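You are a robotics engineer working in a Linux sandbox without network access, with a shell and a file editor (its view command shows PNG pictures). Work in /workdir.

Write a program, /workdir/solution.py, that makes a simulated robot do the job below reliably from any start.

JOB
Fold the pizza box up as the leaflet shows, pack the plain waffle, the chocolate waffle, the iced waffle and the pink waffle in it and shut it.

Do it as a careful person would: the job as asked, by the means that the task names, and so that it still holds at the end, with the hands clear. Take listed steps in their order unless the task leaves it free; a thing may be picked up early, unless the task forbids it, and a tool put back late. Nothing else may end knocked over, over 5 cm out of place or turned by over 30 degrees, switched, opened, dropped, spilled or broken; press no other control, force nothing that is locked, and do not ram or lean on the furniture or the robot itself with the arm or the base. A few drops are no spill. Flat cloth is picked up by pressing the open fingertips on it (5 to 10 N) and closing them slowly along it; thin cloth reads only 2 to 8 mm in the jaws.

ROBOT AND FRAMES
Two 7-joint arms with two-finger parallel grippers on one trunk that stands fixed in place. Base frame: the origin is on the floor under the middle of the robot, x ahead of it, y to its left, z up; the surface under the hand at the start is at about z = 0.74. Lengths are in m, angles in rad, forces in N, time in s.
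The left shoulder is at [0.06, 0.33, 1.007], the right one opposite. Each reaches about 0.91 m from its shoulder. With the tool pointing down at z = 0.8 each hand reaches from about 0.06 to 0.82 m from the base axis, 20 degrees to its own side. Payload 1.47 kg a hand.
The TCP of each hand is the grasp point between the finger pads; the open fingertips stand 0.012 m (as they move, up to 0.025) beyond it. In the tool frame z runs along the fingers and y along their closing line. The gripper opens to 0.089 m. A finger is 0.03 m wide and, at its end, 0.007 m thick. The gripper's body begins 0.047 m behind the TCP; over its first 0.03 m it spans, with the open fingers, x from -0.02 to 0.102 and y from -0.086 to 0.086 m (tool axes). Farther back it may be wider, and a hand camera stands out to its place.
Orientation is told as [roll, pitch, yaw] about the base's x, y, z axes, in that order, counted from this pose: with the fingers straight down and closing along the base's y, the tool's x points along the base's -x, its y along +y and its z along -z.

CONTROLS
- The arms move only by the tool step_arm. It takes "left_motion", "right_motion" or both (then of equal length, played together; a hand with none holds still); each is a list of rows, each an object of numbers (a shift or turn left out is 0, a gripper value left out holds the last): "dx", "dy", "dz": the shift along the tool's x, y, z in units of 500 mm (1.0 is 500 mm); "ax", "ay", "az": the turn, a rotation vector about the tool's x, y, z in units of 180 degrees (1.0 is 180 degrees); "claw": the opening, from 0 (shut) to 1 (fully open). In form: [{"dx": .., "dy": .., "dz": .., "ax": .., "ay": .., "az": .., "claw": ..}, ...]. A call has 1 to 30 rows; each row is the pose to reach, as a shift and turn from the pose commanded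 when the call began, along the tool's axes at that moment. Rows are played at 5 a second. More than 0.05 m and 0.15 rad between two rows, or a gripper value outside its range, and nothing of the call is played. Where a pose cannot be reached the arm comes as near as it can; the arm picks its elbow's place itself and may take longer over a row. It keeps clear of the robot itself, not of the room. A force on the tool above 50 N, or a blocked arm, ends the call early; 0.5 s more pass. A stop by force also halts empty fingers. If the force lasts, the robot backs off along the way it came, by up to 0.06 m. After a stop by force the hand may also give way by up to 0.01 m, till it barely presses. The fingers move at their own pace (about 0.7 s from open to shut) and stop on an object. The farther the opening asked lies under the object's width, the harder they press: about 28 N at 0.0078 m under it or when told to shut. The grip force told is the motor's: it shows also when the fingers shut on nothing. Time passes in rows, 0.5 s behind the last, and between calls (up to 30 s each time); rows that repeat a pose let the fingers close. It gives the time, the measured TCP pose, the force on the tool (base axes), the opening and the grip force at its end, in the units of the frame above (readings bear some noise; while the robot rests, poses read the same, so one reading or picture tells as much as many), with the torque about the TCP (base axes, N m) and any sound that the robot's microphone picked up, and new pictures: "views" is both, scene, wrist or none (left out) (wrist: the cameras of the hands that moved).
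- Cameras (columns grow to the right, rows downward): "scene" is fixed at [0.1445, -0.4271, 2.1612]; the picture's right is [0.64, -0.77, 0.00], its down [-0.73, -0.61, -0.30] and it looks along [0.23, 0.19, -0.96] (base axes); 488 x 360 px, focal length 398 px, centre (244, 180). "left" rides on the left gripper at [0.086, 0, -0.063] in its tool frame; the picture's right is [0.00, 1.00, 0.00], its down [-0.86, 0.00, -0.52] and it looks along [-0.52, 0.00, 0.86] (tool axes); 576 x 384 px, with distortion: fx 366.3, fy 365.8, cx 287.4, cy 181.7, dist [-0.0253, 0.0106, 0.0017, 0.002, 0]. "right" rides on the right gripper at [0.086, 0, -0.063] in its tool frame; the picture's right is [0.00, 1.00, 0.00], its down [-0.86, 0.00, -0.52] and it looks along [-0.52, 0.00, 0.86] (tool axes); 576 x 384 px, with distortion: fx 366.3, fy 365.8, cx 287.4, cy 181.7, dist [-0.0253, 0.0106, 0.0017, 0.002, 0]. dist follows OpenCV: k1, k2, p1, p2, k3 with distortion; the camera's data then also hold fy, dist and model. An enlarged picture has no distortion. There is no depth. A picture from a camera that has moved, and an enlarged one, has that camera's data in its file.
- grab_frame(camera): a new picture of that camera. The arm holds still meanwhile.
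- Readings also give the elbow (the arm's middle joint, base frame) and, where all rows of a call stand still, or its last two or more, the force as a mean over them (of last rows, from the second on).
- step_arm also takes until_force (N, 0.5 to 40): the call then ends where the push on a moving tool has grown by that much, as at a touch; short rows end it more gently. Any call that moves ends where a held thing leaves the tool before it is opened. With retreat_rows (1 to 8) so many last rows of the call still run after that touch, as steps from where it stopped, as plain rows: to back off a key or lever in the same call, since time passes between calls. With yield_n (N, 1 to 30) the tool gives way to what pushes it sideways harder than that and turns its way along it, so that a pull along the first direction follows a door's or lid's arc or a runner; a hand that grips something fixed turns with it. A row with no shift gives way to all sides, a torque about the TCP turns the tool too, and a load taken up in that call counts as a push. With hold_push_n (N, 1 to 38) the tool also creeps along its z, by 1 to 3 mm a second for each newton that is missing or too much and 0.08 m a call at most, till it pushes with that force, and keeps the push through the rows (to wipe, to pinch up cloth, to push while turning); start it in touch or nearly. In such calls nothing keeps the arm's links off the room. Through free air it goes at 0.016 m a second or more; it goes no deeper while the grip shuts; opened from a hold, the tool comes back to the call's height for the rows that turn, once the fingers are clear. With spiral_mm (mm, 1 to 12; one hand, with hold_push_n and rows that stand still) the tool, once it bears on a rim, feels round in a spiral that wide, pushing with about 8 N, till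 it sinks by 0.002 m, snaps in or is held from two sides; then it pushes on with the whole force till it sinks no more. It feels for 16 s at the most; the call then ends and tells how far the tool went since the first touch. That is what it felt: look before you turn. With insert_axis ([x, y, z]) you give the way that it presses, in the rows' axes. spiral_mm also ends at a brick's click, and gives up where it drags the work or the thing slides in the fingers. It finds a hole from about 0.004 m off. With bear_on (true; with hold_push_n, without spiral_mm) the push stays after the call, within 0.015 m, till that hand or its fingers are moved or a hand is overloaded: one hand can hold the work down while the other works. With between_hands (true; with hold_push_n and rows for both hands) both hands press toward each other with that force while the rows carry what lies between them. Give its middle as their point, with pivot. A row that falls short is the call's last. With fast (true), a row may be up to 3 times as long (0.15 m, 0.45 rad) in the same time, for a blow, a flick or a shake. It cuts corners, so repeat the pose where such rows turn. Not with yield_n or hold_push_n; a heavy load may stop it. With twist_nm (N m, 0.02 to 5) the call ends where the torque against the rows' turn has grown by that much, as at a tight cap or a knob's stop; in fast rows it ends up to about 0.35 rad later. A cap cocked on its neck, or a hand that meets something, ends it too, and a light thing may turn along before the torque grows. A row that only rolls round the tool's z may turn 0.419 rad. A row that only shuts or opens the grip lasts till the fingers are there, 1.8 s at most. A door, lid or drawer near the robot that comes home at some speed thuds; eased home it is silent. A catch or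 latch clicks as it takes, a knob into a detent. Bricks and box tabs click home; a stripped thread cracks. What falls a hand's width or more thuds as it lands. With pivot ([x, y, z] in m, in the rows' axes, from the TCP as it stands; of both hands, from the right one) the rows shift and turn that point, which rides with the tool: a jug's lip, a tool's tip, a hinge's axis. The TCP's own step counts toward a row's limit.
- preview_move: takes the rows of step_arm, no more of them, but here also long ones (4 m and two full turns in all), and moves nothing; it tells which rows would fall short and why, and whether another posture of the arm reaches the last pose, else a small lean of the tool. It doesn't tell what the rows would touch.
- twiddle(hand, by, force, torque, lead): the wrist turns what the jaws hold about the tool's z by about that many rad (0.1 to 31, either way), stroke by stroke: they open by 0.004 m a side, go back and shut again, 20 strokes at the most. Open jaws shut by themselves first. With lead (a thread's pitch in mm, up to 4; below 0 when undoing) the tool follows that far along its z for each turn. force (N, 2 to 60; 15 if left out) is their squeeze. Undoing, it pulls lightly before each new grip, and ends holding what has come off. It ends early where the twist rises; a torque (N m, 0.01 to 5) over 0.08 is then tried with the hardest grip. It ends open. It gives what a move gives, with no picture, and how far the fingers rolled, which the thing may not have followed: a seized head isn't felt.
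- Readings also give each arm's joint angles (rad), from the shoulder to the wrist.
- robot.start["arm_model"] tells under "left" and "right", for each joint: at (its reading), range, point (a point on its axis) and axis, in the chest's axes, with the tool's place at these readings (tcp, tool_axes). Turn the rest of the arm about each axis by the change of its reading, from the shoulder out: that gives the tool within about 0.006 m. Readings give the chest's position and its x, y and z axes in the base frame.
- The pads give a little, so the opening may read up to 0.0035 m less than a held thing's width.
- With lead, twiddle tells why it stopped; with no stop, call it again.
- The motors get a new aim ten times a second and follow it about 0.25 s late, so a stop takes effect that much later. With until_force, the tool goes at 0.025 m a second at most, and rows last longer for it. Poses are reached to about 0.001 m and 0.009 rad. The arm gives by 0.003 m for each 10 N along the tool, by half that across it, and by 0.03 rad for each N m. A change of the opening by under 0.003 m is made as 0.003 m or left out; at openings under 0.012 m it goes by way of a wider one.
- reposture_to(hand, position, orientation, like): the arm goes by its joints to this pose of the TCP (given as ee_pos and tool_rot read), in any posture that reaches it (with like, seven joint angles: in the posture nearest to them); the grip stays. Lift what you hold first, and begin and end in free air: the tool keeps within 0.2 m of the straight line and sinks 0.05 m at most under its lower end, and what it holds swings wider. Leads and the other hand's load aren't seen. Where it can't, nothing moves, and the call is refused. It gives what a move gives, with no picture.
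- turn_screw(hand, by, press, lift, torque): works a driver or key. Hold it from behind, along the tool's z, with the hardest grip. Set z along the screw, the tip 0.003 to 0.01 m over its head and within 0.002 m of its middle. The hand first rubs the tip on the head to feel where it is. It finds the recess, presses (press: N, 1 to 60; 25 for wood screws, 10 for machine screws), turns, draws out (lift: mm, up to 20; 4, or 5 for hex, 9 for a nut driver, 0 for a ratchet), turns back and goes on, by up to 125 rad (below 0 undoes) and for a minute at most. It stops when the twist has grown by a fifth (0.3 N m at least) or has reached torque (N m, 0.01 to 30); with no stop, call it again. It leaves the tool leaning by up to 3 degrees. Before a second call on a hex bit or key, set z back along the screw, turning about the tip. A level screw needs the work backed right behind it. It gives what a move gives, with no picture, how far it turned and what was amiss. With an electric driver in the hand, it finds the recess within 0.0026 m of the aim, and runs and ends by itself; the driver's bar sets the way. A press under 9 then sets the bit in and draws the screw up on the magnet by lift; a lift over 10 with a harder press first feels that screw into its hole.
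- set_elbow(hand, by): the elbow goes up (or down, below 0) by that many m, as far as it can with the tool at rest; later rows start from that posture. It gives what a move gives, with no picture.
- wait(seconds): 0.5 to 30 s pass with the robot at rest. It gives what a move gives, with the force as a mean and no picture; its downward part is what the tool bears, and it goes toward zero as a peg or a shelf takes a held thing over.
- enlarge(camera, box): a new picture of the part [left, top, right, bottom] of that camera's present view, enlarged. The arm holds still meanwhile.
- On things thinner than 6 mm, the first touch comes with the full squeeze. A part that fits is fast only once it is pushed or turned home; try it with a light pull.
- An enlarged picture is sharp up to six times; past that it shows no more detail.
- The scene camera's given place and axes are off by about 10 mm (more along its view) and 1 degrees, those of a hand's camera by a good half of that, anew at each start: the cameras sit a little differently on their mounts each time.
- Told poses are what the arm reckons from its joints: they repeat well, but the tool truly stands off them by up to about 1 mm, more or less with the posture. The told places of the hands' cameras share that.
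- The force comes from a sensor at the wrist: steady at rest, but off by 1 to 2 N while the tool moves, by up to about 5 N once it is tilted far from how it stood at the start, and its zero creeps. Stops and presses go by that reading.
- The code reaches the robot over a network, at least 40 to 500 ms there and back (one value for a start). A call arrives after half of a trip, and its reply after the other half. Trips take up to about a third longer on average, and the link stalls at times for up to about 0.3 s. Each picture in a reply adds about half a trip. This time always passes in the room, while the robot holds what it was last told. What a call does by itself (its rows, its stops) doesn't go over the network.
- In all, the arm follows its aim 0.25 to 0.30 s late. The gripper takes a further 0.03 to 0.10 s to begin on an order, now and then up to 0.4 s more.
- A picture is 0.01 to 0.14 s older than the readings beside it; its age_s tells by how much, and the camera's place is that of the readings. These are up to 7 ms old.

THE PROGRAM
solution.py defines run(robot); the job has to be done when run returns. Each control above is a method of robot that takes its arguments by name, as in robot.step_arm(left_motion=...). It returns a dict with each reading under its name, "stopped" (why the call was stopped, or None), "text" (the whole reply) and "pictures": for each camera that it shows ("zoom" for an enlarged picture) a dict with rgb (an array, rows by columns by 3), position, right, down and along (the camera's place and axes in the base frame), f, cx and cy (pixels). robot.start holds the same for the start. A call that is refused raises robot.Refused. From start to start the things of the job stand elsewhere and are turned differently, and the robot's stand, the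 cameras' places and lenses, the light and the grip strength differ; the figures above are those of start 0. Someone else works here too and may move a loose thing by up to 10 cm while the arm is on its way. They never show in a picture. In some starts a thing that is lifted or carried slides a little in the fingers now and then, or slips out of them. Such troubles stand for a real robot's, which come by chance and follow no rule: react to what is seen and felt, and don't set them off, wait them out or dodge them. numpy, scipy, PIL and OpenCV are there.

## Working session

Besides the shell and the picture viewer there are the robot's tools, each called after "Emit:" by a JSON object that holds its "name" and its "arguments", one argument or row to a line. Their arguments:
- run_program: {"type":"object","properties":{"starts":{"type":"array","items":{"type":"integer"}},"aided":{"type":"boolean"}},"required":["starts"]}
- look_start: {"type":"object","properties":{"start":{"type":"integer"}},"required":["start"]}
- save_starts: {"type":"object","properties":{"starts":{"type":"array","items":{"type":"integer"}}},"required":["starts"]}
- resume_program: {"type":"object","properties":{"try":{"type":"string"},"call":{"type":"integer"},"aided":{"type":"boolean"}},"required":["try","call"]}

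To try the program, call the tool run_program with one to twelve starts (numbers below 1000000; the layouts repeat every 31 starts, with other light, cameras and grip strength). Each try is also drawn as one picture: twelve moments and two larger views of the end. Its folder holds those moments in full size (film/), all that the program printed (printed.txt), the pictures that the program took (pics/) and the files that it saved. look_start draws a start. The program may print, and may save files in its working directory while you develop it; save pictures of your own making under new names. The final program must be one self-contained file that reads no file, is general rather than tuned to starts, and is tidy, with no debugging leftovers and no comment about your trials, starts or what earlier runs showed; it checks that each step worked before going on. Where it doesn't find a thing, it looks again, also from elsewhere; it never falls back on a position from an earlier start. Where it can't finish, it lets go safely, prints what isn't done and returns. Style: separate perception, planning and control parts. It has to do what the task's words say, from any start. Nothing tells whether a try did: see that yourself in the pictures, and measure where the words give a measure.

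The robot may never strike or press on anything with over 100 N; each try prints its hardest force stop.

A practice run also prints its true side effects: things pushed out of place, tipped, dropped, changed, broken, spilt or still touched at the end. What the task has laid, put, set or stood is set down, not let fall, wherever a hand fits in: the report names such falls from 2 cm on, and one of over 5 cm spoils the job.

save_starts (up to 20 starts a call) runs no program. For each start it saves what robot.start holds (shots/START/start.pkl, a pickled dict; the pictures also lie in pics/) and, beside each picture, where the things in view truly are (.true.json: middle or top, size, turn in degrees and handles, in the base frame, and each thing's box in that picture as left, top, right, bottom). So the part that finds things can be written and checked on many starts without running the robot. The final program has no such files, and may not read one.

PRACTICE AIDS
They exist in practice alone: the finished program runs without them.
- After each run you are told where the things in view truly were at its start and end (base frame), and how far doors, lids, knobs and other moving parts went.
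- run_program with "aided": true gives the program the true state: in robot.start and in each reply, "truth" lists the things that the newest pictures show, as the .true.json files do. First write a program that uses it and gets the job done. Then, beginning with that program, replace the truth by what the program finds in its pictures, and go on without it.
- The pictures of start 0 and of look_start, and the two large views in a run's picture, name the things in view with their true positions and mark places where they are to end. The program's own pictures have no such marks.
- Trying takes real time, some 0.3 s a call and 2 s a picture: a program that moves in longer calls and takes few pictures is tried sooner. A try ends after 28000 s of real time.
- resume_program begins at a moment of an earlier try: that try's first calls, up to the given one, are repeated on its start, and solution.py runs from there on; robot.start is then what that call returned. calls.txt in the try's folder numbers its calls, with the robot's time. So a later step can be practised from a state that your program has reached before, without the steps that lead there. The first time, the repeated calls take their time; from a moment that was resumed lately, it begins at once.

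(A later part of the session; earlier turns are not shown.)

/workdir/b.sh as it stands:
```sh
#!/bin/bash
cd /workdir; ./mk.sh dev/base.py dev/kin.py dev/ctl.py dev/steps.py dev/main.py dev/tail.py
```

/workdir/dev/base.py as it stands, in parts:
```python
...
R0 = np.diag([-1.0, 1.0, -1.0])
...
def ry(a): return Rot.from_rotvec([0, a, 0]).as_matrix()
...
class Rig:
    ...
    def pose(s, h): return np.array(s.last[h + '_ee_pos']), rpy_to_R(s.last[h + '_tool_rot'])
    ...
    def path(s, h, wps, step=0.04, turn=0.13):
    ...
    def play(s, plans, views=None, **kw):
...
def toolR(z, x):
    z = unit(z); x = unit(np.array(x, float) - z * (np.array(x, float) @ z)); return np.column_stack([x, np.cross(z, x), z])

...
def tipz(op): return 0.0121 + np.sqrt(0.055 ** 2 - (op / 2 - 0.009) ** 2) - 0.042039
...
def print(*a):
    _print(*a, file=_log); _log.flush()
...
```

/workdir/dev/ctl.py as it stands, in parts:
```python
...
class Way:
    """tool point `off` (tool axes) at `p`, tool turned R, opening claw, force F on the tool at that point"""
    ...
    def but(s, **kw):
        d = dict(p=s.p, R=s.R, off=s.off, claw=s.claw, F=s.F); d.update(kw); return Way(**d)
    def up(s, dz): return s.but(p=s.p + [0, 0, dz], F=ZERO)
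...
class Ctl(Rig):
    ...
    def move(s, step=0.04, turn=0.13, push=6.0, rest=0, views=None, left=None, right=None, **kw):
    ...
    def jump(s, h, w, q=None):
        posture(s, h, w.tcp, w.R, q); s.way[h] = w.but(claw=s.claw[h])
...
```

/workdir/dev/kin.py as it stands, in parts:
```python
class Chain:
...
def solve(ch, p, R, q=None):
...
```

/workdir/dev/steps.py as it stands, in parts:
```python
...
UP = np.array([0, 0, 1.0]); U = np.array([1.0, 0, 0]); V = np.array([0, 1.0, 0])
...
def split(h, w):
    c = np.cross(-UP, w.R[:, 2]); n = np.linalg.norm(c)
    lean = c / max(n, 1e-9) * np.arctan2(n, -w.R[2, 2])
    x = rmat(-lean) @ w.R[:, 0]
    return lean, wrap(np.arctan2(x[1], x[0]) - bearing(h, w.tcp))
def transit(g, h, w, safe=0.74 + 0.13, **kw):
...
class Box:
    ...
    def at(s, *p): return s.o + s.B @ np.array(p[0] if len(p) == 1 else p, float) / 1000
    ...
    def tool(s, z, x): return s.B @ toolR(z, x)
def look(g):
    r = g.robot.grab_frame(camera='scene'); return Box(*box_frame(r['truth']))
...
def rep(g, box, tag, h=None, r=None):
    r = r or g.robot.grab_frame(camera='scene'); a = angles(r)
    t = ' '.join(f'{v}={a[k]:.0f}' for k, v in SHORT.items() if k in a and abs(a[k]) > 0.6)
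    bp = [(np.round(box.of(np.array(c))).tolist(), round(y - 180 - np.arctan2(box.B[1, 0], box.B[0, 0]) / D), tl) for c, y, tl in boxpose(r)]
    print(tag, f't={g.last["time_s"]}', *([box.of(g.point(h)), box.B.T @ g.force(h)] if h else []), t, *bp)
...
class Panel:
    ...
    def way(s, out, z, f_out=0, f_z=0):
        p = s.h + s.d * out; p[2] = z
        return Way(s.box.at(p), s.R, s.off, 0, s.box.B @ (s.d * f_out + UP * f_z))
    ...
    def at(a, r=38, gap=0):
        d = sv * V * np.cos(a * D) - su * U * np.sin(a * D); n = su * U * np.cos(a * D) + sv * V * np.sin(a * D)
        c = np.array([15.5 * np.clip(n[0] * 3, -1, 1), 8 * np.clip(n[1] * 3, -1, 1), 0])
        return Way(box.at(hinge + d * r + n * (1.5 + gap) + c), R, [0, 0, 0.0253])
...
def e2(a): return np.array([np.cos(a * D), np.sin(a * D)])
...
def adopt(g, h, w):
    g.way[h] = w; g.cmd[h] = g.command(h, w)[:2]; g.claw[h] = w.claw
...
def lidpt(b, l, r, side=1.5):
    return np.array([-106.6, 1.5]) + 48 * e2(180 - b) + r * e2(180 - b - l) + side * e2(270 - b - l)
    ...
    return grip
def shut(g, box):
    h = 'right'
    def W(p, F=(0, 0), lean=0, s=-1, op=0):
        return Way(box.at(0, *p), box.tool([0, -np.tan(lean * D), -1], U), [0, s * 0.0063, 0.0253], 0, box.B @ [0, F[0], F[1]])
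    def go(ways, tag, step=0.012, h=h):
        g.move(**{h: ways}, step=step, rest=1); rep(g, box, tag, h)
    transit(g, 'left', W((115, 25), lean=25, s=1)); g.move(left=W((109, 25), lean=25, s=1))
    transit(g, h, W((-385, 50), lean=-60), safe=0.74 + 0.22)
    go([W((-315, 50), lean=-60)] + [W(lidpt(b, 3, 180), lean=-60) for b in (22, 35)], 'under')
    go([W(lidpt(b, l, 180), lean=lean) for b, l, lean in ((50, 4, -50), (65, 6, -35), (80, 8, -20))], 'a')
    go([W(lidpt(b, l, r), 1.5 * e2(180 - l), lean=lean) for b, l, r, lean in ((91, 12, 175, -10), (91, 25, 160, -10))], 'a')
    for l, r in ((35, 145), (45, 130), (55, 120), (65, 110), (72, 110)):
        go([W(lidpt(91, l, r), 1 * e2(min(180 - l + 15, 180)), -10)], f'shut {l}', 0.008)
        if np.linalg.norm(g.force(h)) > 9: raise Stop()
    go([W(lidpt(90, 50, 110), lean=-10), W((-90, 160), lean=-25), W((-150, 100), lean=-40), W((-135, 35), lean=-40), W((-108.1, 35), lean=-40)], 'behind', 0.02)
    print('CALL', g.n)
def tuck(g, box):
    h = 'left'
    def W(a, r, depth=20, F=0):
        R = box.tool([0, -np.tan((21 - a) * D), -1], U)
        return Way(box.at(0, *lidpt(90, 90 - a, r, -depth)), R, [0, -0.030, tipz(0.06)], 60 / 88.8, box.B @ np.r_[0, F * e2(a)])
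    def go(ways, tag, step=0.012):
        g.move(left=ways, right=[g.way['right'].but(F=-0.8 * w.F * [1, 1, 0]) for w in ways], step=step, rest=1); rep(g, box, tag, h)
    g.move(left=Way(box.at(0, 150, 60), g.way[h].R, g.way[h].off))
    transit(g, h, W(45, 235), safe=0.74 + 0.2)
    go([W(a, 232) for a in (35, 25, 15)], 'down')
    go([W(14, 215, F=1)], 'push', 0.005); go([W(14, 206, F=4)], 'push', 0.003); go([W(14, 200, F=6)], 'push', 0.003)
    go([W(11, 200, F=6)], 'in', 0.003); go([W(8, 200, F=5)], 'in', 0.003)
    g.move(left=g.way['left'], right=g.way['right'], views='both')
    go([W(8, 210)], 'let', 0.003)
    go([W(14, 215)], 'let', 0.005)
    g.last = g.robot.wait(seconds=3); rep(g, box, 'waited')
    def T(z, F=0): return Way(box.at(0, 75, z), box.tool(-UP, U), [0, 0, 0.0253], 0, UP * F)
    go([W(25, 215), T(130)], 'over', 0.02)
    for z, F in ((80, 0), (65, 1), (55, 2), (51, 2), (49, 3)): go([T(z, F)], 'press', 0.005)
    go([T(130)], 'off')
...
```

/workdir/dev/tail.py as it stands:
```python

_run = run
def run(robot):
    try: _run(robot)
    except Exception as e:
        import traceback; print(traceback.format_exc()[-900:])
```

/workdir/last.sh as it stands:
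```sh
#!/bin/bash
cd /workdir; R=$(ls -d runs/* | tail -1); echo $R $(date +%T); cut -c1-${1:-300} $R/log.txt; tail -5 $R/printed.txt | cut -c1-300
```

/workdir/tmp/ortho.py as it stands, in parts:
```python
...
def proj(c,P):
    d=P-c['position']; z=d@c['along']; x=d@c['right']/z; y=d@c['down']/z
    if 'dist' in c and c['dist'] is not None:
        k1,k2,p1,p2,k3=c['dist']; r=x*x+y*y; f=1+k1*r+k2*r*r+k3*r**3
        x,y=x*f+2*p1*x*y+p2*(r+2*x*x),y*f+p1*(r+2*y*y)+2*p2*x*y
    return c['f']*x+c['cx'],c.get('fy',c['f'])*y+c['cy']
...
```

View /workdir/tmp/a.png

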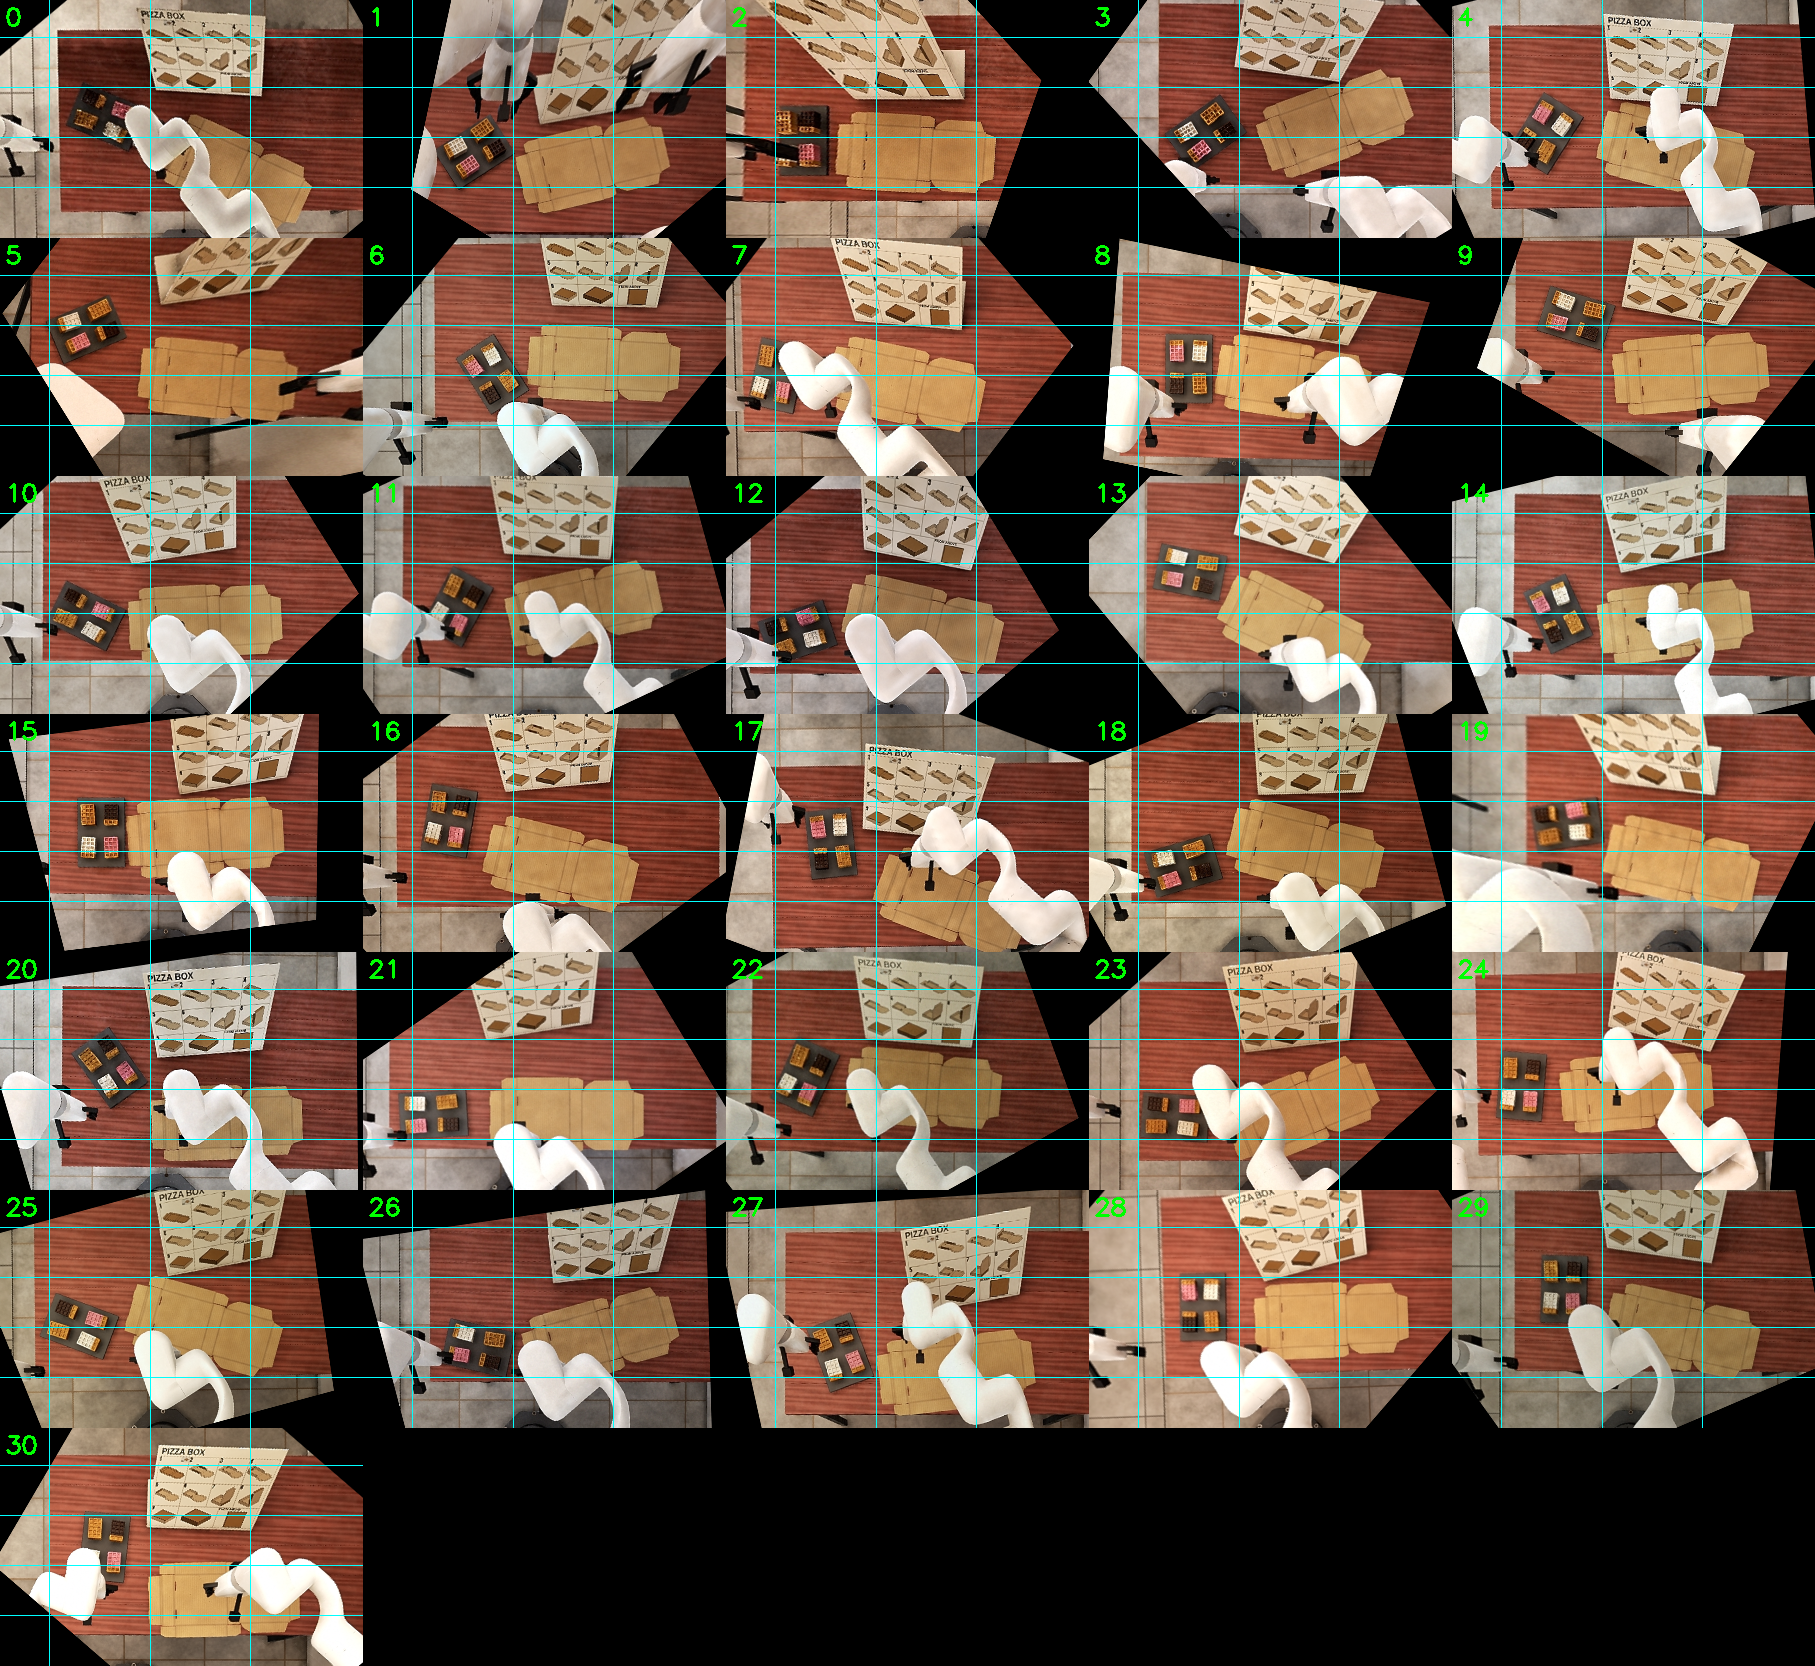

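```bash
cd /workdir; cat > dev/main.py <<'EOF'

def run(robot):
    g = Ctl(robot)
    Rc = ry(31.1 * D * -1) @ R0
    if (Rc @ [-.517, 0, .856])[2] > -0.99: Rc = ry(31.1 * D) @ R0
    g.jump('right', Way(np.array([0.50, 0.0, 1.30]), Rc, [0.086, 0, -0.063]))
    for x in ([1, 0, 0], [0, 0, -1], [0, 0, 1]):
        R = toolR([0.0, -1, 0], x)
        if x[0]: g.jump('left', Way([0.5, -0.08, 0.90], R))
        for c in (0, 1):
            g.move(left=Way([0.5, -0.08, 0.90], R, claw=c), rest=4)
            robot.grab_frame(camera='right'); robot.enlarge(camera='right', box=[144, 96, 432, 288])
EOF
./b.sh
```

```text
(no output)
```

Emit:
{"name": "run_program", "arguments": {
  "starts": [21],
  "aided": true
}}

```text
start 21: the program ran to its end; ended at 0 s after 1 calls; force stops 0; side effects: none; picture: runs/057_start21/film.png
truly, at the start (base frame, m): pizza box middle [0.503, -0.113, 0.741], turned 180.0 degrees; plain waffle middle [0.554, 0.261, 0.757], turned 6.0 degrees; pizza box inside top [0.503, -0.115, 0.743], turned 180.0 degrees; chocolate waffle middle [0.466, 0.256, 0.757], turned 1.0 degrees; iced waffle middle [0.547, 0.386, 0.757], turned -1.0 degrees; pink waffle middle [0.459, 0.381, 0.757], turned 5.0 degrees; pizza box right front ear middle [0.378, 0.02, 0.741], turned to -0.0 degrees (shut 90.0, open 0.0); waffle board middle [0.506, 0.321, 0.744], turned 3.0 degrees; pizza box right side middle [0.378, -0.113, 0.741], turned to 0.0 degrees (shut 90.0, open 0.0); pizza box front wall middle [0.503, 0.018, 0.741], turned to -0.0 degrees (shut 90.0, open 0.0); pizza box wall top middle [0.503, 0.045, 0.741], turned to 0.0 degrees (shut 90.0, open 0.0); pizza box inner wall middle [0.503, 0.072, 0.741], turned to 0.0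 degrees (shut 90.0, open 0.0); pizza box right back ear middle [0.378, -0.243, 0.741], turned to 0.0 degrees (shut 90.0, open 0.0); pizza box back wall middle [0.503, -0.244, 0.741], turned to -0.0 degrees (shut 90.0, open 0.0); pizza box left front ear middle [0.629, 0.02, 0.741], turned to -0.0 degrees (shut 90.0, open 0.0); pizza box left side middle [0.629, -0.113, 0.741], turned to 0.0 degrees (shut 90.0, open 0.0)
truly, at the end (base frame, m): pizza box middle [0.503, -0.113, 0.741], turned 180.0 degrees; plain waffle middle [0.554, 0.261, 0.757], turned 6.0 degrees; pizza box inside top [0.503, -0.115, 0.743], turned 180.0 degrees; chocolate waffle middle [0.466, 0.256, 0.757], turned 1.0 degrees; iced waffle middle [0.547, 0.386, 0.757], turned -1.0 degrees; pink waffle middle [0.459, 0.381, 0.757], turned 5.0 degrees; pizza box right front ear middle [0.378, 0.02, 0.741], turned to -0.0 degrees (shut 90.0, open 0.0); waffle board middle [0.506, 0.321, 0.744], turned 3.0 degrees; pizza box right side middle [0.378, -0.113, 0.741], turned to 0.0 degrees (shut 90.0, open 0.0); pizza box front wall middle [0.503, 0.018, 0.741], turned to -0.0 degrees (shut 90.0, open 0.0); pizza box wall top middle [0.503, 0.045, 0.741], turned to 0.0 degrees (shut 90.0, open 0.0); pizza box inner wall middle [0.503, 0.072, 0.741], turned to 0.0 degrees (shut 90.0, open 0.0); pizza box right back ear middle [0.378, -0.243, 0.741], turned to 0.0 degrees (shut 90.0, open 0.0); pizza box back wall middle [0.503, -0.244, 0.741], turned to -0.0 degrees (shut 90.0, open 0.0); pizza box left front ear middle [0.629, 0.02, 0.741], turned to -0.0 degrees (shut 90.0, open 0.0); pizza box left side middle [0.629, -0.113, 0.741], turned to 0.0 degrees (shut 90.0, open 0.0)
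truly, parts that move: pizza box right front ear turns from 90 (shut) to 0 (open) degrees: -0 at the start, -0 to -0 on the way, -0 at the end; pizza box right side turns from 90 (shut) to 0 (open) degrees: 0 at the start, 0 to 0 on the way, 0 at the end; pizza box front wall turns from 90 (shut) to 0 (open) degrees: -0 at the start, -0 to -0 on the way, -0 at the end; pizza box wall top turns from 90 (shut) to 0 (open) degrees: 0 at the start, 0 to 0 on the way, 0 at the end; pizza box inner wall turns from 90 (shut) to 0 (open) degrees: 0 at the start, 0 to 0 on the way, 0 at the end; pizza box right back ear turns from 90 (shut) to 0 (open) degrees: 0 at the start, 0 to 0 on the way, 0 at the end; pizza box back wall turns from 90 (shut) to 0 (open) degrees: -0 at the start, -0 to -0 on the way, -0 at the end; pizza box left front ear turns from 90 (shut) to 0 (open) degrees: -0 at the start, -0 to -0 on the way, -0 at the end
```

```bash
cd /workdir; ./last.sh 200; ls runs/057*/pics | grep png
```

```text
runs/057_start21 00:24:37
4, in run
    g.jump('right', Way(np.array([0.50, 0.0, 1.30]), Rc, [0.086, 0, -0.063]))
    ~~~~~~^^^^^^^^^^^^^^^^^^^^^^^^^^^^^^^^^^^^^^^^^^^^^^^^^^^^^^^^^^^^^^^^^^^
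  File "solution.py", line 218, in jump
    posture(s, h, w.tcp, w.R, q); s.way[h] = w.but(claw=s.claw[h])
    ~~~~~~~^^^^^^^^^^^^^^^^^^^^^
  File "solution.py", line 163, in posture
    r = g.last = g.robot.reposture_to(hand=h, position=[float(x) for x in p], orientation=[float(x) for x in R_to_rpy(R)], like=[float(x) for x in q]); g.n += 1
                 ~~~~~~~~~~~~~~~~~~~~^^^^^^^^^^^^^^^^^^^^^^^^^^^^^^^^^^^^^^^^^^^^^^^^^^^^^^^^^^^^^^^^^^^^^^^^^^^^^^^^^^^^^^^^^^^^^^^^^^^^^^^^^^^^^^^^^
           ~~~~~~~~~~~~^^
Refused: it found no way there; nothing moved

000_left.png
000_right.png
000_scene.png
```

```bash
cd /workdir; cat > dev/main.py <<'EOF'

def run(robot):
    g = Ctl(robot)
    Rc = ry(31.1 * D * -1) @ R0
    if (Rc @ [-.517, 0, .856])[2] > -0.99: Rc = ry(31.1 * D) @ R0
    g.jump('right', Way(np.array([0.50, -0.35, 1.15]), Rc, [0.086, 0, -0.063]))
    for x in ([1, 0, 0], [0, 0, -1], [0, 0, 1]):
        R = toolR([0.0, -1, 0], x)
        if x[0]:
            g.jump('left', Way([0.5, -0.08, 0.88], R))
            g.move(right=Way(np.array([0.50, -0.02, 1.24]), Rc, [0.086, 0, -0.063]))
        for c in (0, 1):
            g.move(left=[Way([0.5, -0.08, 0.88], toolR([0.0, -1, 0], [1, 0, 0]))] * (x[2] > 0 and not c) + [Way([0.5, -0.08, 0.88], R, claw=c)], rest=4)
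            robot.grab_frame(camera='right'); robot.enlarge(camera='right', box=[144, 96, 432, 288])
EOF
./b.sh; python3 - <<'EOF'
import pickle,numpy as np,os
os.chdir('/workdir/tmp')
exec(open('../dev/base.py').read().split("_log = ")[0]); exec(open('../dev/kin.py').read())
s=pickle.load(open('../shots/21/start.pkl','rb')); ch={h:Chain(s,h) for h in ('left','right')}
Rc=ry(-31.1*D)@R0
if (Rc @ [-.517, 0, .856])[2] > -0.99: Rc = ry(31.1 * D) @ R0
print(Rc[:,2])
for p in ([.5,-.35,1.15],[.5,-.02,1.24],[.5,0,1.3]): print(solve(ch['right'],np.array(p)-Rc@[.086,0,-.063],Rc))
for x in ([1,0,0],[0,0,-1],[0,0,1]): print(solve(ch['left'],np.array([.5,-.08,.88]),toolR([0,-1,0],x)))
print(ch['left'].lo,ch['left'].hi,ch['right'].lo,ch['right'].hi); print(s['arm_model']['left'])
EOF
```

```text
[-0.51653333  0.         -0.85626708]
(array([ 0.17511036,  0.58410698, -0.35145786,  1.01101447,  0.11814034,
        2.11346269,  3.0002308 ]), np.float64(6.954124478116319e-06))
(array([ 0.41973362,  0.98702009,  0.48883477,  0.13485186, -0.06214547,
        2.43148243, -2.36296198]), np.float64(0.0674800825137948))
(array([ 0.40692772,  0.90354948,  0.52406634,  0.2265275 , -0.0323687 ,
        2.43890532, -2.24283371]), np.float64(0.11306642030974079))
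(array([ 0.22973984,  0.62148026,  0.16812064,  2.04394081,  1.8591404 ,
        1.32099286, -1.1424358 ]), np.float64(1.4616521742980875e-06))
(array([0.26993139, 0.61766923, 0.12328091, 2.04512383, 1.87324274,
       1.34183843, 0.43404582]), np.float64(3.8310457943616423e-07))
(array([ 0.38919892,  1.11261381, -0.07035209,  1.60326471, -1.21838053,
       -1.47942033,  0.42184412]), np.float64(1.637362723583167e-07))
[-3.05433 -2.02458 -3.05433 -0.05236 -3.05433 -1.65806 -3.05433] [3.05433 2.05949 3.05433 3.15905 3.05433 3.10669 3.05433] [-3.05433 -2.02458 -3.05433 -0.05236 -3.05433 -1.65806 -3.05433] [3.05433 2.05949 3.05433 3.15905 3.05433 3.10669 3.05433]
{'at': [1.14546, -0.76358, -0.82694, 2.18306, -0.53617, 1.53781, -2.64173], 'range': [[-3.05433, 3.05433], [-2.02458, 2.05949], [-3.05433, 3.05433], [-0.05236, 3.15905], [-3.05433, 3.05433], [-1.65806, 3.10669], [-3.05433, 3.05433]], 'point': [[0.06, 0.33, 0.0], [0.06, 0.33, 0.0], [-0.0236, 0.5146, 0.2117], [0.0222, 0.5071, 0.2362], [0.3436, 0.377, 0.292], [0.3436, 0.377, 0.292], [0.4105, 0.3408, 0.195]], 'axis': [[0.0, 0.0, -1.0], [0.9109, 0.4127, 0.0], [0.2853, -0.6299, -0.7224], [0.3974, 0.7636, -0.5089], [-0.8777, 0.4781, 0.032], [0.4784, 0.8781, 0.0021], [-0.0018, -0.0013, 1.0]], 'slides': [False, False, False, False, False, False, False], 'tcp': [0.4107, 0.341, 0.0452], 'tool_axes': [[-1.0, -0.001, -0.0019], [-0.001, 1.0, 0.0013], [0.0018, 0.0013, -1.0]]}
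```

```bash
cd /workdir; cat > dev/main.py <<'EOF'

def run(robot):
    g = Ctl(robot)
    Rc = toolR([0.517, 0, -0.856], [1, 0, 0])
    g.jump('right', Way(np.array([0.50, -0.35, 1.15]), Rc, [0.086, 0, -0.063]))
    for x in ([1, 0, 0], [0, 0, -1]):
        R = toolR([0.0, -1, 0], x)
        if x[0]:
            g.jump('left', Way([0.5, -0.08, 0.88], R))
            g.move(right=Way(np.array([0.52, -0.02, 1.22]), Rc, [0.086, 0, -0.063]))
        for c in (0, 1):
            g.move(left=[Way([0.5, -0.08, 0.88], R, claw=c)], rest=4)
            robot.grab_frame(camera='right')
EOF
./b.sh
```

```text
(no output)
```

Emit:
{"name": "run_program", "arguments": {
  "starts": [21],
  "aided": true
}}

```text
start 21: the program ran to its end; ended at 23 s after 11 calls; force stops 0; side effects: none; picture: runs/058_start21/film.png
truly, at the start (base frame, m): pizza box middle [0.503, -0.113, 0.741], turned 180.0 degrees; plain waffle middle [0.554, 0.261, 0.757], turned 6.0 degrees; pizza box inside top [0.503, -0.115, 0.743], turned 180.0 degrees; chocolate waffle middle [0.466, 0.256, 0.757], turned 1.0 degrees; iced waffle middle [0.547, 0.386, 0.757], turned -1.0 degrees; pink waffle middle [0.459, 0.381, 0.757], turned 5.0 degrees; pizza box right front ear middle [0.378, 0.02, 0.741], turned to -0.0 degrees (shut 90.0, open 0.0); waffle board middle [0.506, 0.321, 0.744], turned 3.0 degrees; pizza box right side middle [0.378, -0.113, 0.741], turned to 0.0 degrees (shut 90.0, open 0.0); pizza box front wall middle [0.503, 0.018, 0.741], turned to -0.0 degrees (shut 90.0, open 0.0); pizza box wall top middle [0.503, 0.045, 0.741], turned to 0.0 degrees (shut 90.0, open 0.0); pizza box inner wall middle [0.503, 0.072, 0.741], turned to 0.0 degrees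 (shut 90.0, open 0.0); pizza box right back ear middle [0.378, -0.243, 0.741], turned to 0.0 degrees (shut 90.0, open 0.0); pizza box back wall middle [0.503, -0.244, 0.741], turned to -0.0 degrees (shut 90.0, open 0.0); pizza box left front ear middle [0.629, 0.02, 0.741], turned to -0.0 degrees (shut 90.0, open 0.0); pizza box left side middle [0.629, -0.113, 0.741], turned to 0.0 degrees (shut 90.0, open 0.0)
truly, at the end (base frame, m): pizza box middle [0.503, -0.113, 0.741], turned 180.0 degrees; plain waffle middle [0.554, 0.261, 0.757], turned 6.0 degrees; pizza box inside top [0.503, -0.115, 0.743], turned 180.0 degrees; chocolate waffle middle [0.466, 0.256, 0.757], turned 1.0 degrees; iced waffle middle [0.547, 0.386, 0.757], turned -1.0 degrees; pink waffle middle [0.459, 0.381, 0.757], turned 5.0 degrees; pizza box front wall middle [0.503, 0.018, 0.741], turned to -0.0 degrees (shut 90.0, open 0.0); pizza box wall top middle [0.503, 0.045, 0.741], turned to 0.0 degrees (shut 90.0, open 0.0); pizza box right side middle [0.378, -0.113, 0.741], turned to 0.0 degrees (shut 90.0, open 0.0); pizza box left side middle [0.629, -0.113, 0.741], turned to 0.0 degrees (shut 90.0, open 0.0); pizza box inner wall middle [0.503, 0.072, 0.741], turned to 0.0 degrees (shut 90.0, open 0.0); pizza box right front ear middle [0.378, 0.02, 0.741], turned to -0.0 degrees (shut 90.0, open 0.0); pizza box left front ear middle [0.629, 0.02, 0.741], turned to -0.0 degrees (shut 90.0, open 0.0); pizza box back wall middle [0.503, -0.244, 0.741], turned to -0.0 degrees (shut 90.0, open 0.0); pizza box right back ear middle [0.378, -0.243, 0.741], turned to 0.0 degrees (shut 90.0, open 0.0); pizza box left back ear middle [0.629, -0.243, 0.741], turned to 0.0 degrees (shut 90.0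, open 0.0)
truly, parts that move: pizza box right front ear turns from 90 (shut) to 0 (open) degrees: -0 at the start, -0 to -0 on the way, -0 at the end; pizza box right side turns from 90 (shut) to 0 (open) degrees: 0 at the start, 0 to 0 on the way, 0 at the end; pizza box front wall turns from 90 (shut) to 0 (open) degrees: -0 at the start, -0 to -0 on the way, -0 at the end; pizza box wall top turns from 90 (shut) to 0 (open) degrees: 0 at the start, 0 to 0 on the way, 0 at the end; pizza box inner wall turns from 90 (shut) to 0 (open) degrees: 0 at the start, 0 to 0 on the way, 0 at the end; pizza box right back ear turns from 90 (shut) to 0 (open) degrees: 0 at the start, 0 to 0 on the way, 0 at the end; pizza box back wall turns from 90 (shut) to 0 (open) degrees: -0 at the start, -0 to -0 on the way, -0 at the end; pizza box left front ear turns from 90 (shut) to 0 (open) degrees: -0 at the start, -0 to -0 on the way, -0 at the end
```

```bash
cd /workdir; ./last.sh 200; ls runs/058*/pics | grep png
```

```text
runs/058_start21 00:25:47
  posture right [-0.1 -0.7  0.   2.6  0.1  0.7 -0.1] [-0.096, -0.674, 0.03, 2.595, 0.084, 0.677, -0.12] None
  posture left [ 0.2  0.6  0.2  2.   1.9  1.3 -1.1] [0.22, 0.625, 0.18, 2.04, 1.85, 1.316, -1.141] None
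000_left.png
000_right.png
000_scene.png
006_right.png
009_right.png
012_right.png
014_right.png
```

```bash
cd /workdir; cat > tmp/hand.py <<'EOF'
import json,cv2,numpy as np,sys
sys.path.insert(0,'tmp'); from ortho import proj
ims=[]
for n in ('006','009','012','014'):
    c=json.load(open(f'runs/058_start21/pics/{n}_right.json')); c={k:(np.array(v) if isinstance(v,list) else v) for k,v in c.items()}
    if n=='006': print(c)
    if 'f' not in c: c['f']=c['fx']
    im=cv2.imread(f'runs/058_start21/pics/{n}_right.png')
    A,Z=np.meshgrid(np.arange(-130,130,.4),np.arange(-230,40,.4))
    u,v=proj(c,np.dstack([0.5+A/1000,-0.08-Z/1000,A*0+0.88]))
    o=cv2.remap(im,u.astype('f4'),v.astype('f4'),cv2.INTER_CUBIC)
    o=(255*(o/255)**0.6).astype('u1')
    for a in range(-120,130,20):
        x=int((a+130)/.4); cv2.line(o,(x,0),(x,700),(255,255,0) if a else (0,255,0),1); cv2.putText(o,str(a),(x+2,12),0,.4,(0,255,255))
    for z in range(-220,40,20):
        y=int((z+230)/.4); cv2.line(o,(0,y),(700,y),(255,255,0) if z else (0,255,0),1); cv2.putText(o,str(z),(2,y-2),0,.4,(0,255,255))
    ims.append(o)
cv2.imwrite('tmp/a.png',np.vstack([np.hstack(ims[:2]),np.hstack(ims[2:])]))
EOF
python3 tmp/hand.py
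```

```text
{'position': array([ 0.5207, -0.0207,  1.2205]), 'right': array([-1.5e-03, -1.0e+00, -5.0e-04]), 'down': array([-1.    ,  0.0015,  0.004 ]), 'along': array([-4.e-03,  5.e-04, -1.e+00]), 'f': 366.3, 'cx': 287.4, 'cy': 181.7, 'fy': 365.8, 'dist': array([-0.0253,  0.0106,  0.0017,  0.002 ,  0.    ]), 'model': 'radial', 'age_s': 0.024}
```

View /workdir/tmp/a.png

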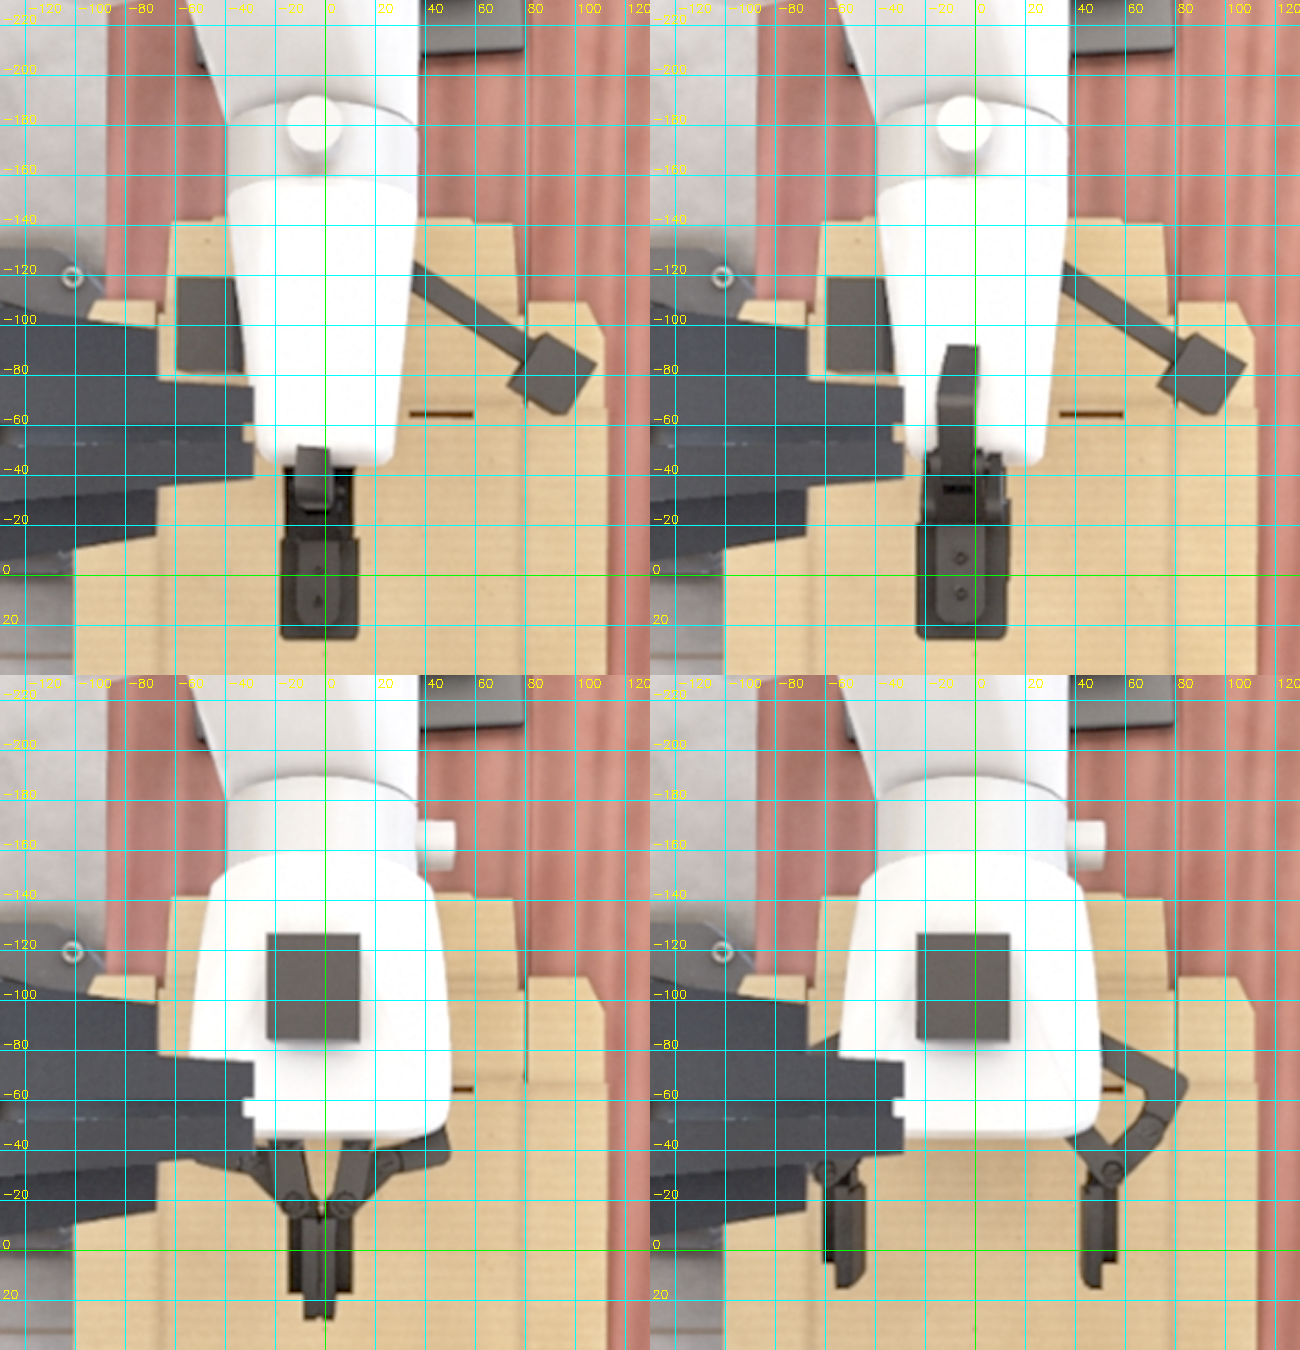

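```bash
cd /workdir; grep -n " 468\.\| 469\." runs/056_start21/calls.txt | cut -c1-100; python3 - <<'EOF'
s=open('dev/steps.py').read()
s=s[:s.index('def shut(')]
s+='''def shut(g, box):
    def W(p, F=(0, 0), lean=0):
        return Way(box.at(0, *p), box.tool([0, -np.tan(lean * D), -1], U), [0, -0.0063, 0.0253], 0, box.B @ [0, F[0], F[1]])
    def B(v): return Way(box.at(0, v, 42), box.tool([0, -np.tan(30 * D), -1], V), [-0.0155, 0, 0.0253])
    def T(a, r, depth=20, F=0, tilt=21):
        R = box.tool([0, -np.tan((tilt - a) * D), -1], U)
        return Way(box.at(0, *lidpt(90, 90 - a, r, -depth)), R, [0, -0.030, tipz(0.06)], 60 / 88.8, box.B @ np.r_[0, F * e2(a)])
    def P(a, r=160, F=0):
        R = box.tool([0, -np.tan((-8 - a) * D), -1], U)
        return Way(box.at(0, *lidpt(90, 90 - a, r)), R, [0, 0.034, tipz(0.06)], 60 / 88.8, UP * F)
    def go(ways, tag, step=0.012):
        g.move(right=ways, step=step, rest=1); rep(g, box, tag, 'right')
    def tuck(ways, tag, step=0.012):
        g.move(left=ways, right=[g.way['right'].but(F=-0.8 * w.F * [1, 1, 0]) for w in ways], step=step, rest=1); rep(g, box, tag, 'left')
    transit(g, 'left', B(115)); g.move(left=B(109))
    transit(g, 'right', W((-385, 50), lean=-60), safe=0.74 + 0.22)
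    go([W((-315, 50), lean=-60)] + [W(lidpt(b, 3, 180), lean=-60) for b in (22, 35)], 'under')
    go([W(lidpt(b, l, 180), lean=lean) for b, l, lean in ((50, 4, -55), (65, 6, -50), (80, 8, -45))], 'a')
    go([W(lidpt(b, l, r), 1.5 * e2(180 - l), lean=-45) for b, l, r in ((91, 12, 170), (91, 25, 140), (91, 35, 110), (91, 45, 90))], 'a')
    go([W(lidpt(91, l, r), 1.5 * e2(180 - l), lean=-45) for l, r in ((52, 75), (58, 70))], 'b', 0.008)
    g.move(left=B(140)); transit(g, 'left', T(45, 235), safe=0.74 + 0.22)
    tuck([T(a, 232) for a in (35, 25)], 'down')
    go([W((-100, 100), lean=-50), W((-135, 60), lean=-50), W((-125, 35), lean=-50), W((-108.1, 35), lean=-50)], 'behind', 0.02)
    print('CALL', g.n)
    tuck([T(15, 232)], 'down')
    tuck([T(14, 215, F=1)], 'push', 0.005); tuck([T(14, 206, F=4)], 'push', 0.003); tuck([T(14, 200, F=6)], 'push', 0.003)
    tuck([T(11, 200, F=6)], 'in', 0.003); tuck([T(8, 200, F=5)], 'in', 0.003)
    g.move(left=g.way['left'], right=g.way['right'], views='both')
    tuck([T(8, 212)], 'let', 0.003)
    tuck([P(8)], 'turn', 0.005)
    for a, F in ((4, 1), (0, 2), (-1, 2)): tuck([P(a, F=F)], 'press', 0.004)
    tuck([P(-1).up(0.1)], 'off')
    g.move(right=[g.way['right'].but(p=box.at(0, -140, 35)), g.way['right'].but(p=box.at(0, -180, 150))])
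    for k in range(3): g.last = g.robot.wait(seconds=10); rep(g, box, 'waited')
'''
open('dev/steps.py','w').write(s)
EOF
cat > dev/main.py <<'EOF'

def run(robot):
    g = Ctl(robot); box = look(g)
    shut(g, box)
EOF
./b.sh
```

```text
226:226 468.0 s step_arm
227:227 468.3 s grab_frame
228:228 468.7 s grab_frame
```

Emit:
{"name": "resume_program", "arguments": {
  "try": "056_start21",
  "call": 228,
  "aided": true
}}

```text
start 21: the program ran to its end; ended at 518 s after 29 calls; force stops 0; side effects: picnic back is still touched; picnic lid is still touched; picnic flap is still touched; picture: runs/059_start21/film.png
truly, at the start (base frame, m): pizza box middle [0.503, -0.113, 0.741], turned 180.0 degrees; plain waffle middle [0.554, 0.261, 0.757], turned 6.0 degrees; pizza box inside top [0.503, -0.115, 0.743], turned 180.0 degrees; chocolate waffle middle [0.466, 0.256, 0.757], turned 1.0 degrees; iced waffle middle [0.547, 0.386, 0.757], turned -1.0 degrees; pink waffle middle [0.459, 0.381, 0.757], turned 5.0 degrees; pizza box right front ear middle [0.378, 0.02, 0.741], turned to -0.0 degrees (shut 90.0, open 0.0); waffle board middle [0.506, 0.321, 0.744], turned 3.0 degrees; pizza box right side middle [0.378, -0.113, 0.741], turned to 0.0 degrees (shut 90.0, open 0.0); pizza box front wall middle [0.503, 0.018, 0.741], turned to -0.0 degrees (shut 90.0, open 0.0); pizza box wall top middle [0.503, 0.045, 0.741], turned to 0.0 degrees (shut 90.0, open 0.0); pizza box inner wall middle [0.503, 0.072, 0.741], turned to 0.0 degrees (shut 90.0, open 0.0); pizza box right back ear middle [0.378, -0.243, 0.741], turned to 0.0 degrees (shut 90.0, open 0.0); pizza box back wall middle [0.503, -0.244, 0.741], turned to -0.0 degrees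 (shut 90.0, open 0.0); pizza box left front ear middle [0.629, 0.02, 0.741], turned to -0.0 degrees (shut 90.0, open 0.0); pizza box left side middle [0.629, -0.113, 0.741], turned to 0.0 degrees (shut 90.0, open 0.0)
truly, at the end (base frame, m): pizza box middle [0.502, -0.008, 0.741], turned -179.0 degrees; plain waffle middle [0.554, 0.261, 0.757], turned 6.0 degrees; iced waffle middle [0.547, 0.386, 0.757], turned -1.0 degrees; pink waffle middle [0.459, 0.381, 0.757], turned 5.0 degrees; pizza box back wall middle [0.505, -0.116, 0.766], turned to 86.7 degrees (shut 90.0, open 0.0); pizza box lid flap middle [0.501, 0.084, 0.803], turned to 97.1 degrees (shut 90.0, open 0.0); pizza box wall top middle [0.5, 0.096, 0.789], turned to 94.7 degrees (shut 90.0, open 0.0); pizza box lid middle [0.503, -0.017, 0.806], turned to 83.9 degrees (shut 90.0, open 0.0); pizza box right lid wing middle [0.407, -0.012, 0.788], turned to 94.6 degrees (shut 90.0, open 0.0); pizza box left lid wing middle [0.597, -0.008, 0.788], turned to 96.2 degrees (shut 90.0, open 0.0); pizza box right side middle [0.401, -0.009, 0.766], turned to 89.9 degrees (shut 90.0, open 0.0); pizza box left side middle [0.604, -0.006, 0.766], turned to 89.9 degrees (shut 90.0, open 0.0); waffle board middle [0.506, 0.321, 0.744], turned 3.0 degrees; pizza box leaflet middle [0.93, -0.082, 0.873], turned -81.0 degrees
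truly, parts that move: pizza box right front ear turns from 90 (shut) to 0 (open) degrees: -0 at the start, -0 to -0 on the way, -0 at the end; pizza box right side turns from 90 (shut) to 0 (open) degrees: 0 at the start, 0 to 89.9 on the way, 89.9 at the end; pizza box front wall turns from 90 (shut) to 0 (open) degrees: -0 at the start, -0 to -0 on the way, -0 at the end; pizza box wall top turns from 90 (shut) to 0 (open) degrees: 0 at the start, 0 to 94.7 on the way, 94.7 at the end; pizza box inner wall turns from 90 (shut) to 0 (open) degrees: 0 at the start, 0 to 84.4 on the way, 84.4 at the end; pizza box right back ear turns from 90 (shut) to 0 (open) degrees: 0 at the start, 0 to 90.4 on the way, 90.3 at the end; pizza box back wall turns from 90 (shut) to 0 (open) degrees: -0 at the start, -0 to 90.5 on the way, 86.7 at the end; pizza box left front ear turns from 90 (shut) to 0 (open) degrees: -0 at the start, -0 to -0 on the way, -0 at the end
```

```bash
cd /workdir; ./last.sh 200 | sed 's/LS=90 //; s/RS=90 //; s/WT=95 IW=84//; s/LB=91 //; s/RB=90 //; s/FW=89 //'
```

```text
runs/059_start21 00:30:30
under t=480.1 [  -0.3 -288.7  139.1] [ 0.2 -0.5  0.1]  BW=38 LID=1 LW=96 RW=95 FL=57 ([0.0, 0.0, 1.0], -360, 0)
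a t=485.1 [  -0.8 -122.9  229.3] [ 0.3 -0.5  0. ]  BW=79 LID=8 LW=96 RW=95 FL=57 ([0.0, 0.0, 3.0], -361, 1)
a t=489.7 [ -1.6 -41.4 112.9] [ 0.7 -0.7  2. ] WT=95 BW=90 LID=45 LW=96 RW=95 FL=57 ([0.0, 1.0, 1.0], -360, 0)
b t=492.1 [ -1.6 -46.   86.9] [ 0.8 -0.2  2.3] BW=90 LID=59 LW=96 RW=95 FL=57 ([0.0, 1.0, 1.0], -360, 0)
down t=502.1 [  0.  111.6 129.5] [ 0.5 -0.   0.6] BW=90 LID=64 LW=96 RW=95 FL=57 ([0.0, 5.0, 1.0], -360, 0)
behind t=505.3 [  -1.  -108.3   35.7] [ 0.3 -0.3  0.2] BW=90 LID=64 LW=96 RW=95 FL=57 ([0.0, 5.0, 1.0], -360, 0)
CALL 11
down t=507.5 [ -0.3 122.1  89.7] [-0.1 -0.6  0.6] BW=90 LID=74 LW=96 RW=95 FL=57 ([1.0, 8.0, 1.0], -360, 0)
push t=509.7 [ -0.8 105.7  81.7] [-0.2  1.   0.6] BW=90 LID=76 LW=96 RW=95 FL=60 ([-0.0, -2.0, 1.0], -360, 0)
push t=511.6 [-0.6 96.2 80. ] [0.3 3.6 1.3] BW=89 LID=77 LW=96 RW=95 FL=81 ([1.0, -2.0, 1.0], -360, 0)
push t=513.4 [-1.1 90.  78.2] [0.5 4.8 1.5] WT=95 BW=88 LID=78 LW=96 RW=95 FL=99 ([-0.0, -1.0, 1.0], -360, 0)
in t=515.6 [-0.4 91.1 67.4] [-0.1  4.6  1.2] WT=95 BW=87 LID=82 LW=96 RW=95 FL=100 ([1.0, -0.0, 1.0], -360, 0)
  note: ['stopped in row 3 (left hand): the held thing left the tool; the commanded pose is now the measured one']
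Traceback (most recent call last):
  File "solution.py", line 502, in run
    try: _run(robot)
         ~~~~^^^^^^^
  File "solution.py", line 498, in run
    shut(g, box)
    ~~~~^^^^^^^^
  File "solution.py", line 487, in shut
    tuck([T(11, 200, F=6)], 'in', 0.003); tuck([T(8, 200, F=5)], 'in', 0.003)
                                          ~~~~^^^^^^^^^^^^^^^^^^^^^^^^^^^^^^^
  File "solution.py", line 474, in tuck
    g.move(left=ways, right=[g.way['right'].but(F=-0.8 * w.F * [1, 1, 0]) for w in ways], step=step, rest=1); rep(g, box, tag, 'left')
    ~~~~~~^^^^^^^^^^^^^^^^^^^^^^^^^^^^^^^^^^^^^^^^^^^^^^^^^^^^^^^^^^^^^^^^^^^^^^^^^^^^^^^^^^^^^^^^^^^^^^^^^^
  File "solution.py", line 211, in move
    if (r['stopped'] and not kw) or 'out of reach' in r['text']: raise Stop()
                                                                 ^^^^^^^^^^^^
<run_path>.Stop
```

```bash
cd /workdir; grep -n " 505\.\| 506\." runs/059_start21/calls.txt | cut -c1-100; python3 - <<'EOF'
s=open('dev/ctl.py').read()
s=s.replace("""        if (r['stopped'] and not kw)""","""        while r['stopped'] and 'left the tool' in r['text']:
            for h in s.way: s.cmd[h] = s.pose(h)
            r = s.play({h: s.path(h, [v[-1]], step) + [v[-1]] for h, v in plans.items()})
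        if (r['stopped'] and not kw)""")
open('dev/ctl.py','w').write(s)
s=open('dev/steps.py').read()
s=s.replace("def shut(g, box):","def shut(g, box, first=True):")
a=s.index("    transit(g, 'left', B(115))"); b=s.index("    print('CALL', g.n)\n    tuck([T(15")
s=s[:a]+"    if first:\n"+''.join('    '+l+'\n' for l in s[a:b].splitlines())+"    else: adopt(g, 'left', T(25, 232)); adopt(g, 'right', W((-108.1, 35), lean=-50))\n"+s[b:]
open('dev/steps.py','w').write(s)
EOF
cat > dev/main.py <<'EOF'

def run(robot):
    g = Ctl(robot); box = look(g); box.o = box.at(0, -5, 0)
    shut(g, box, False)
EOF
./b.sh
```

```text
245:245 505.3 s step_arm
246:246 505.5 s grab_frame
```

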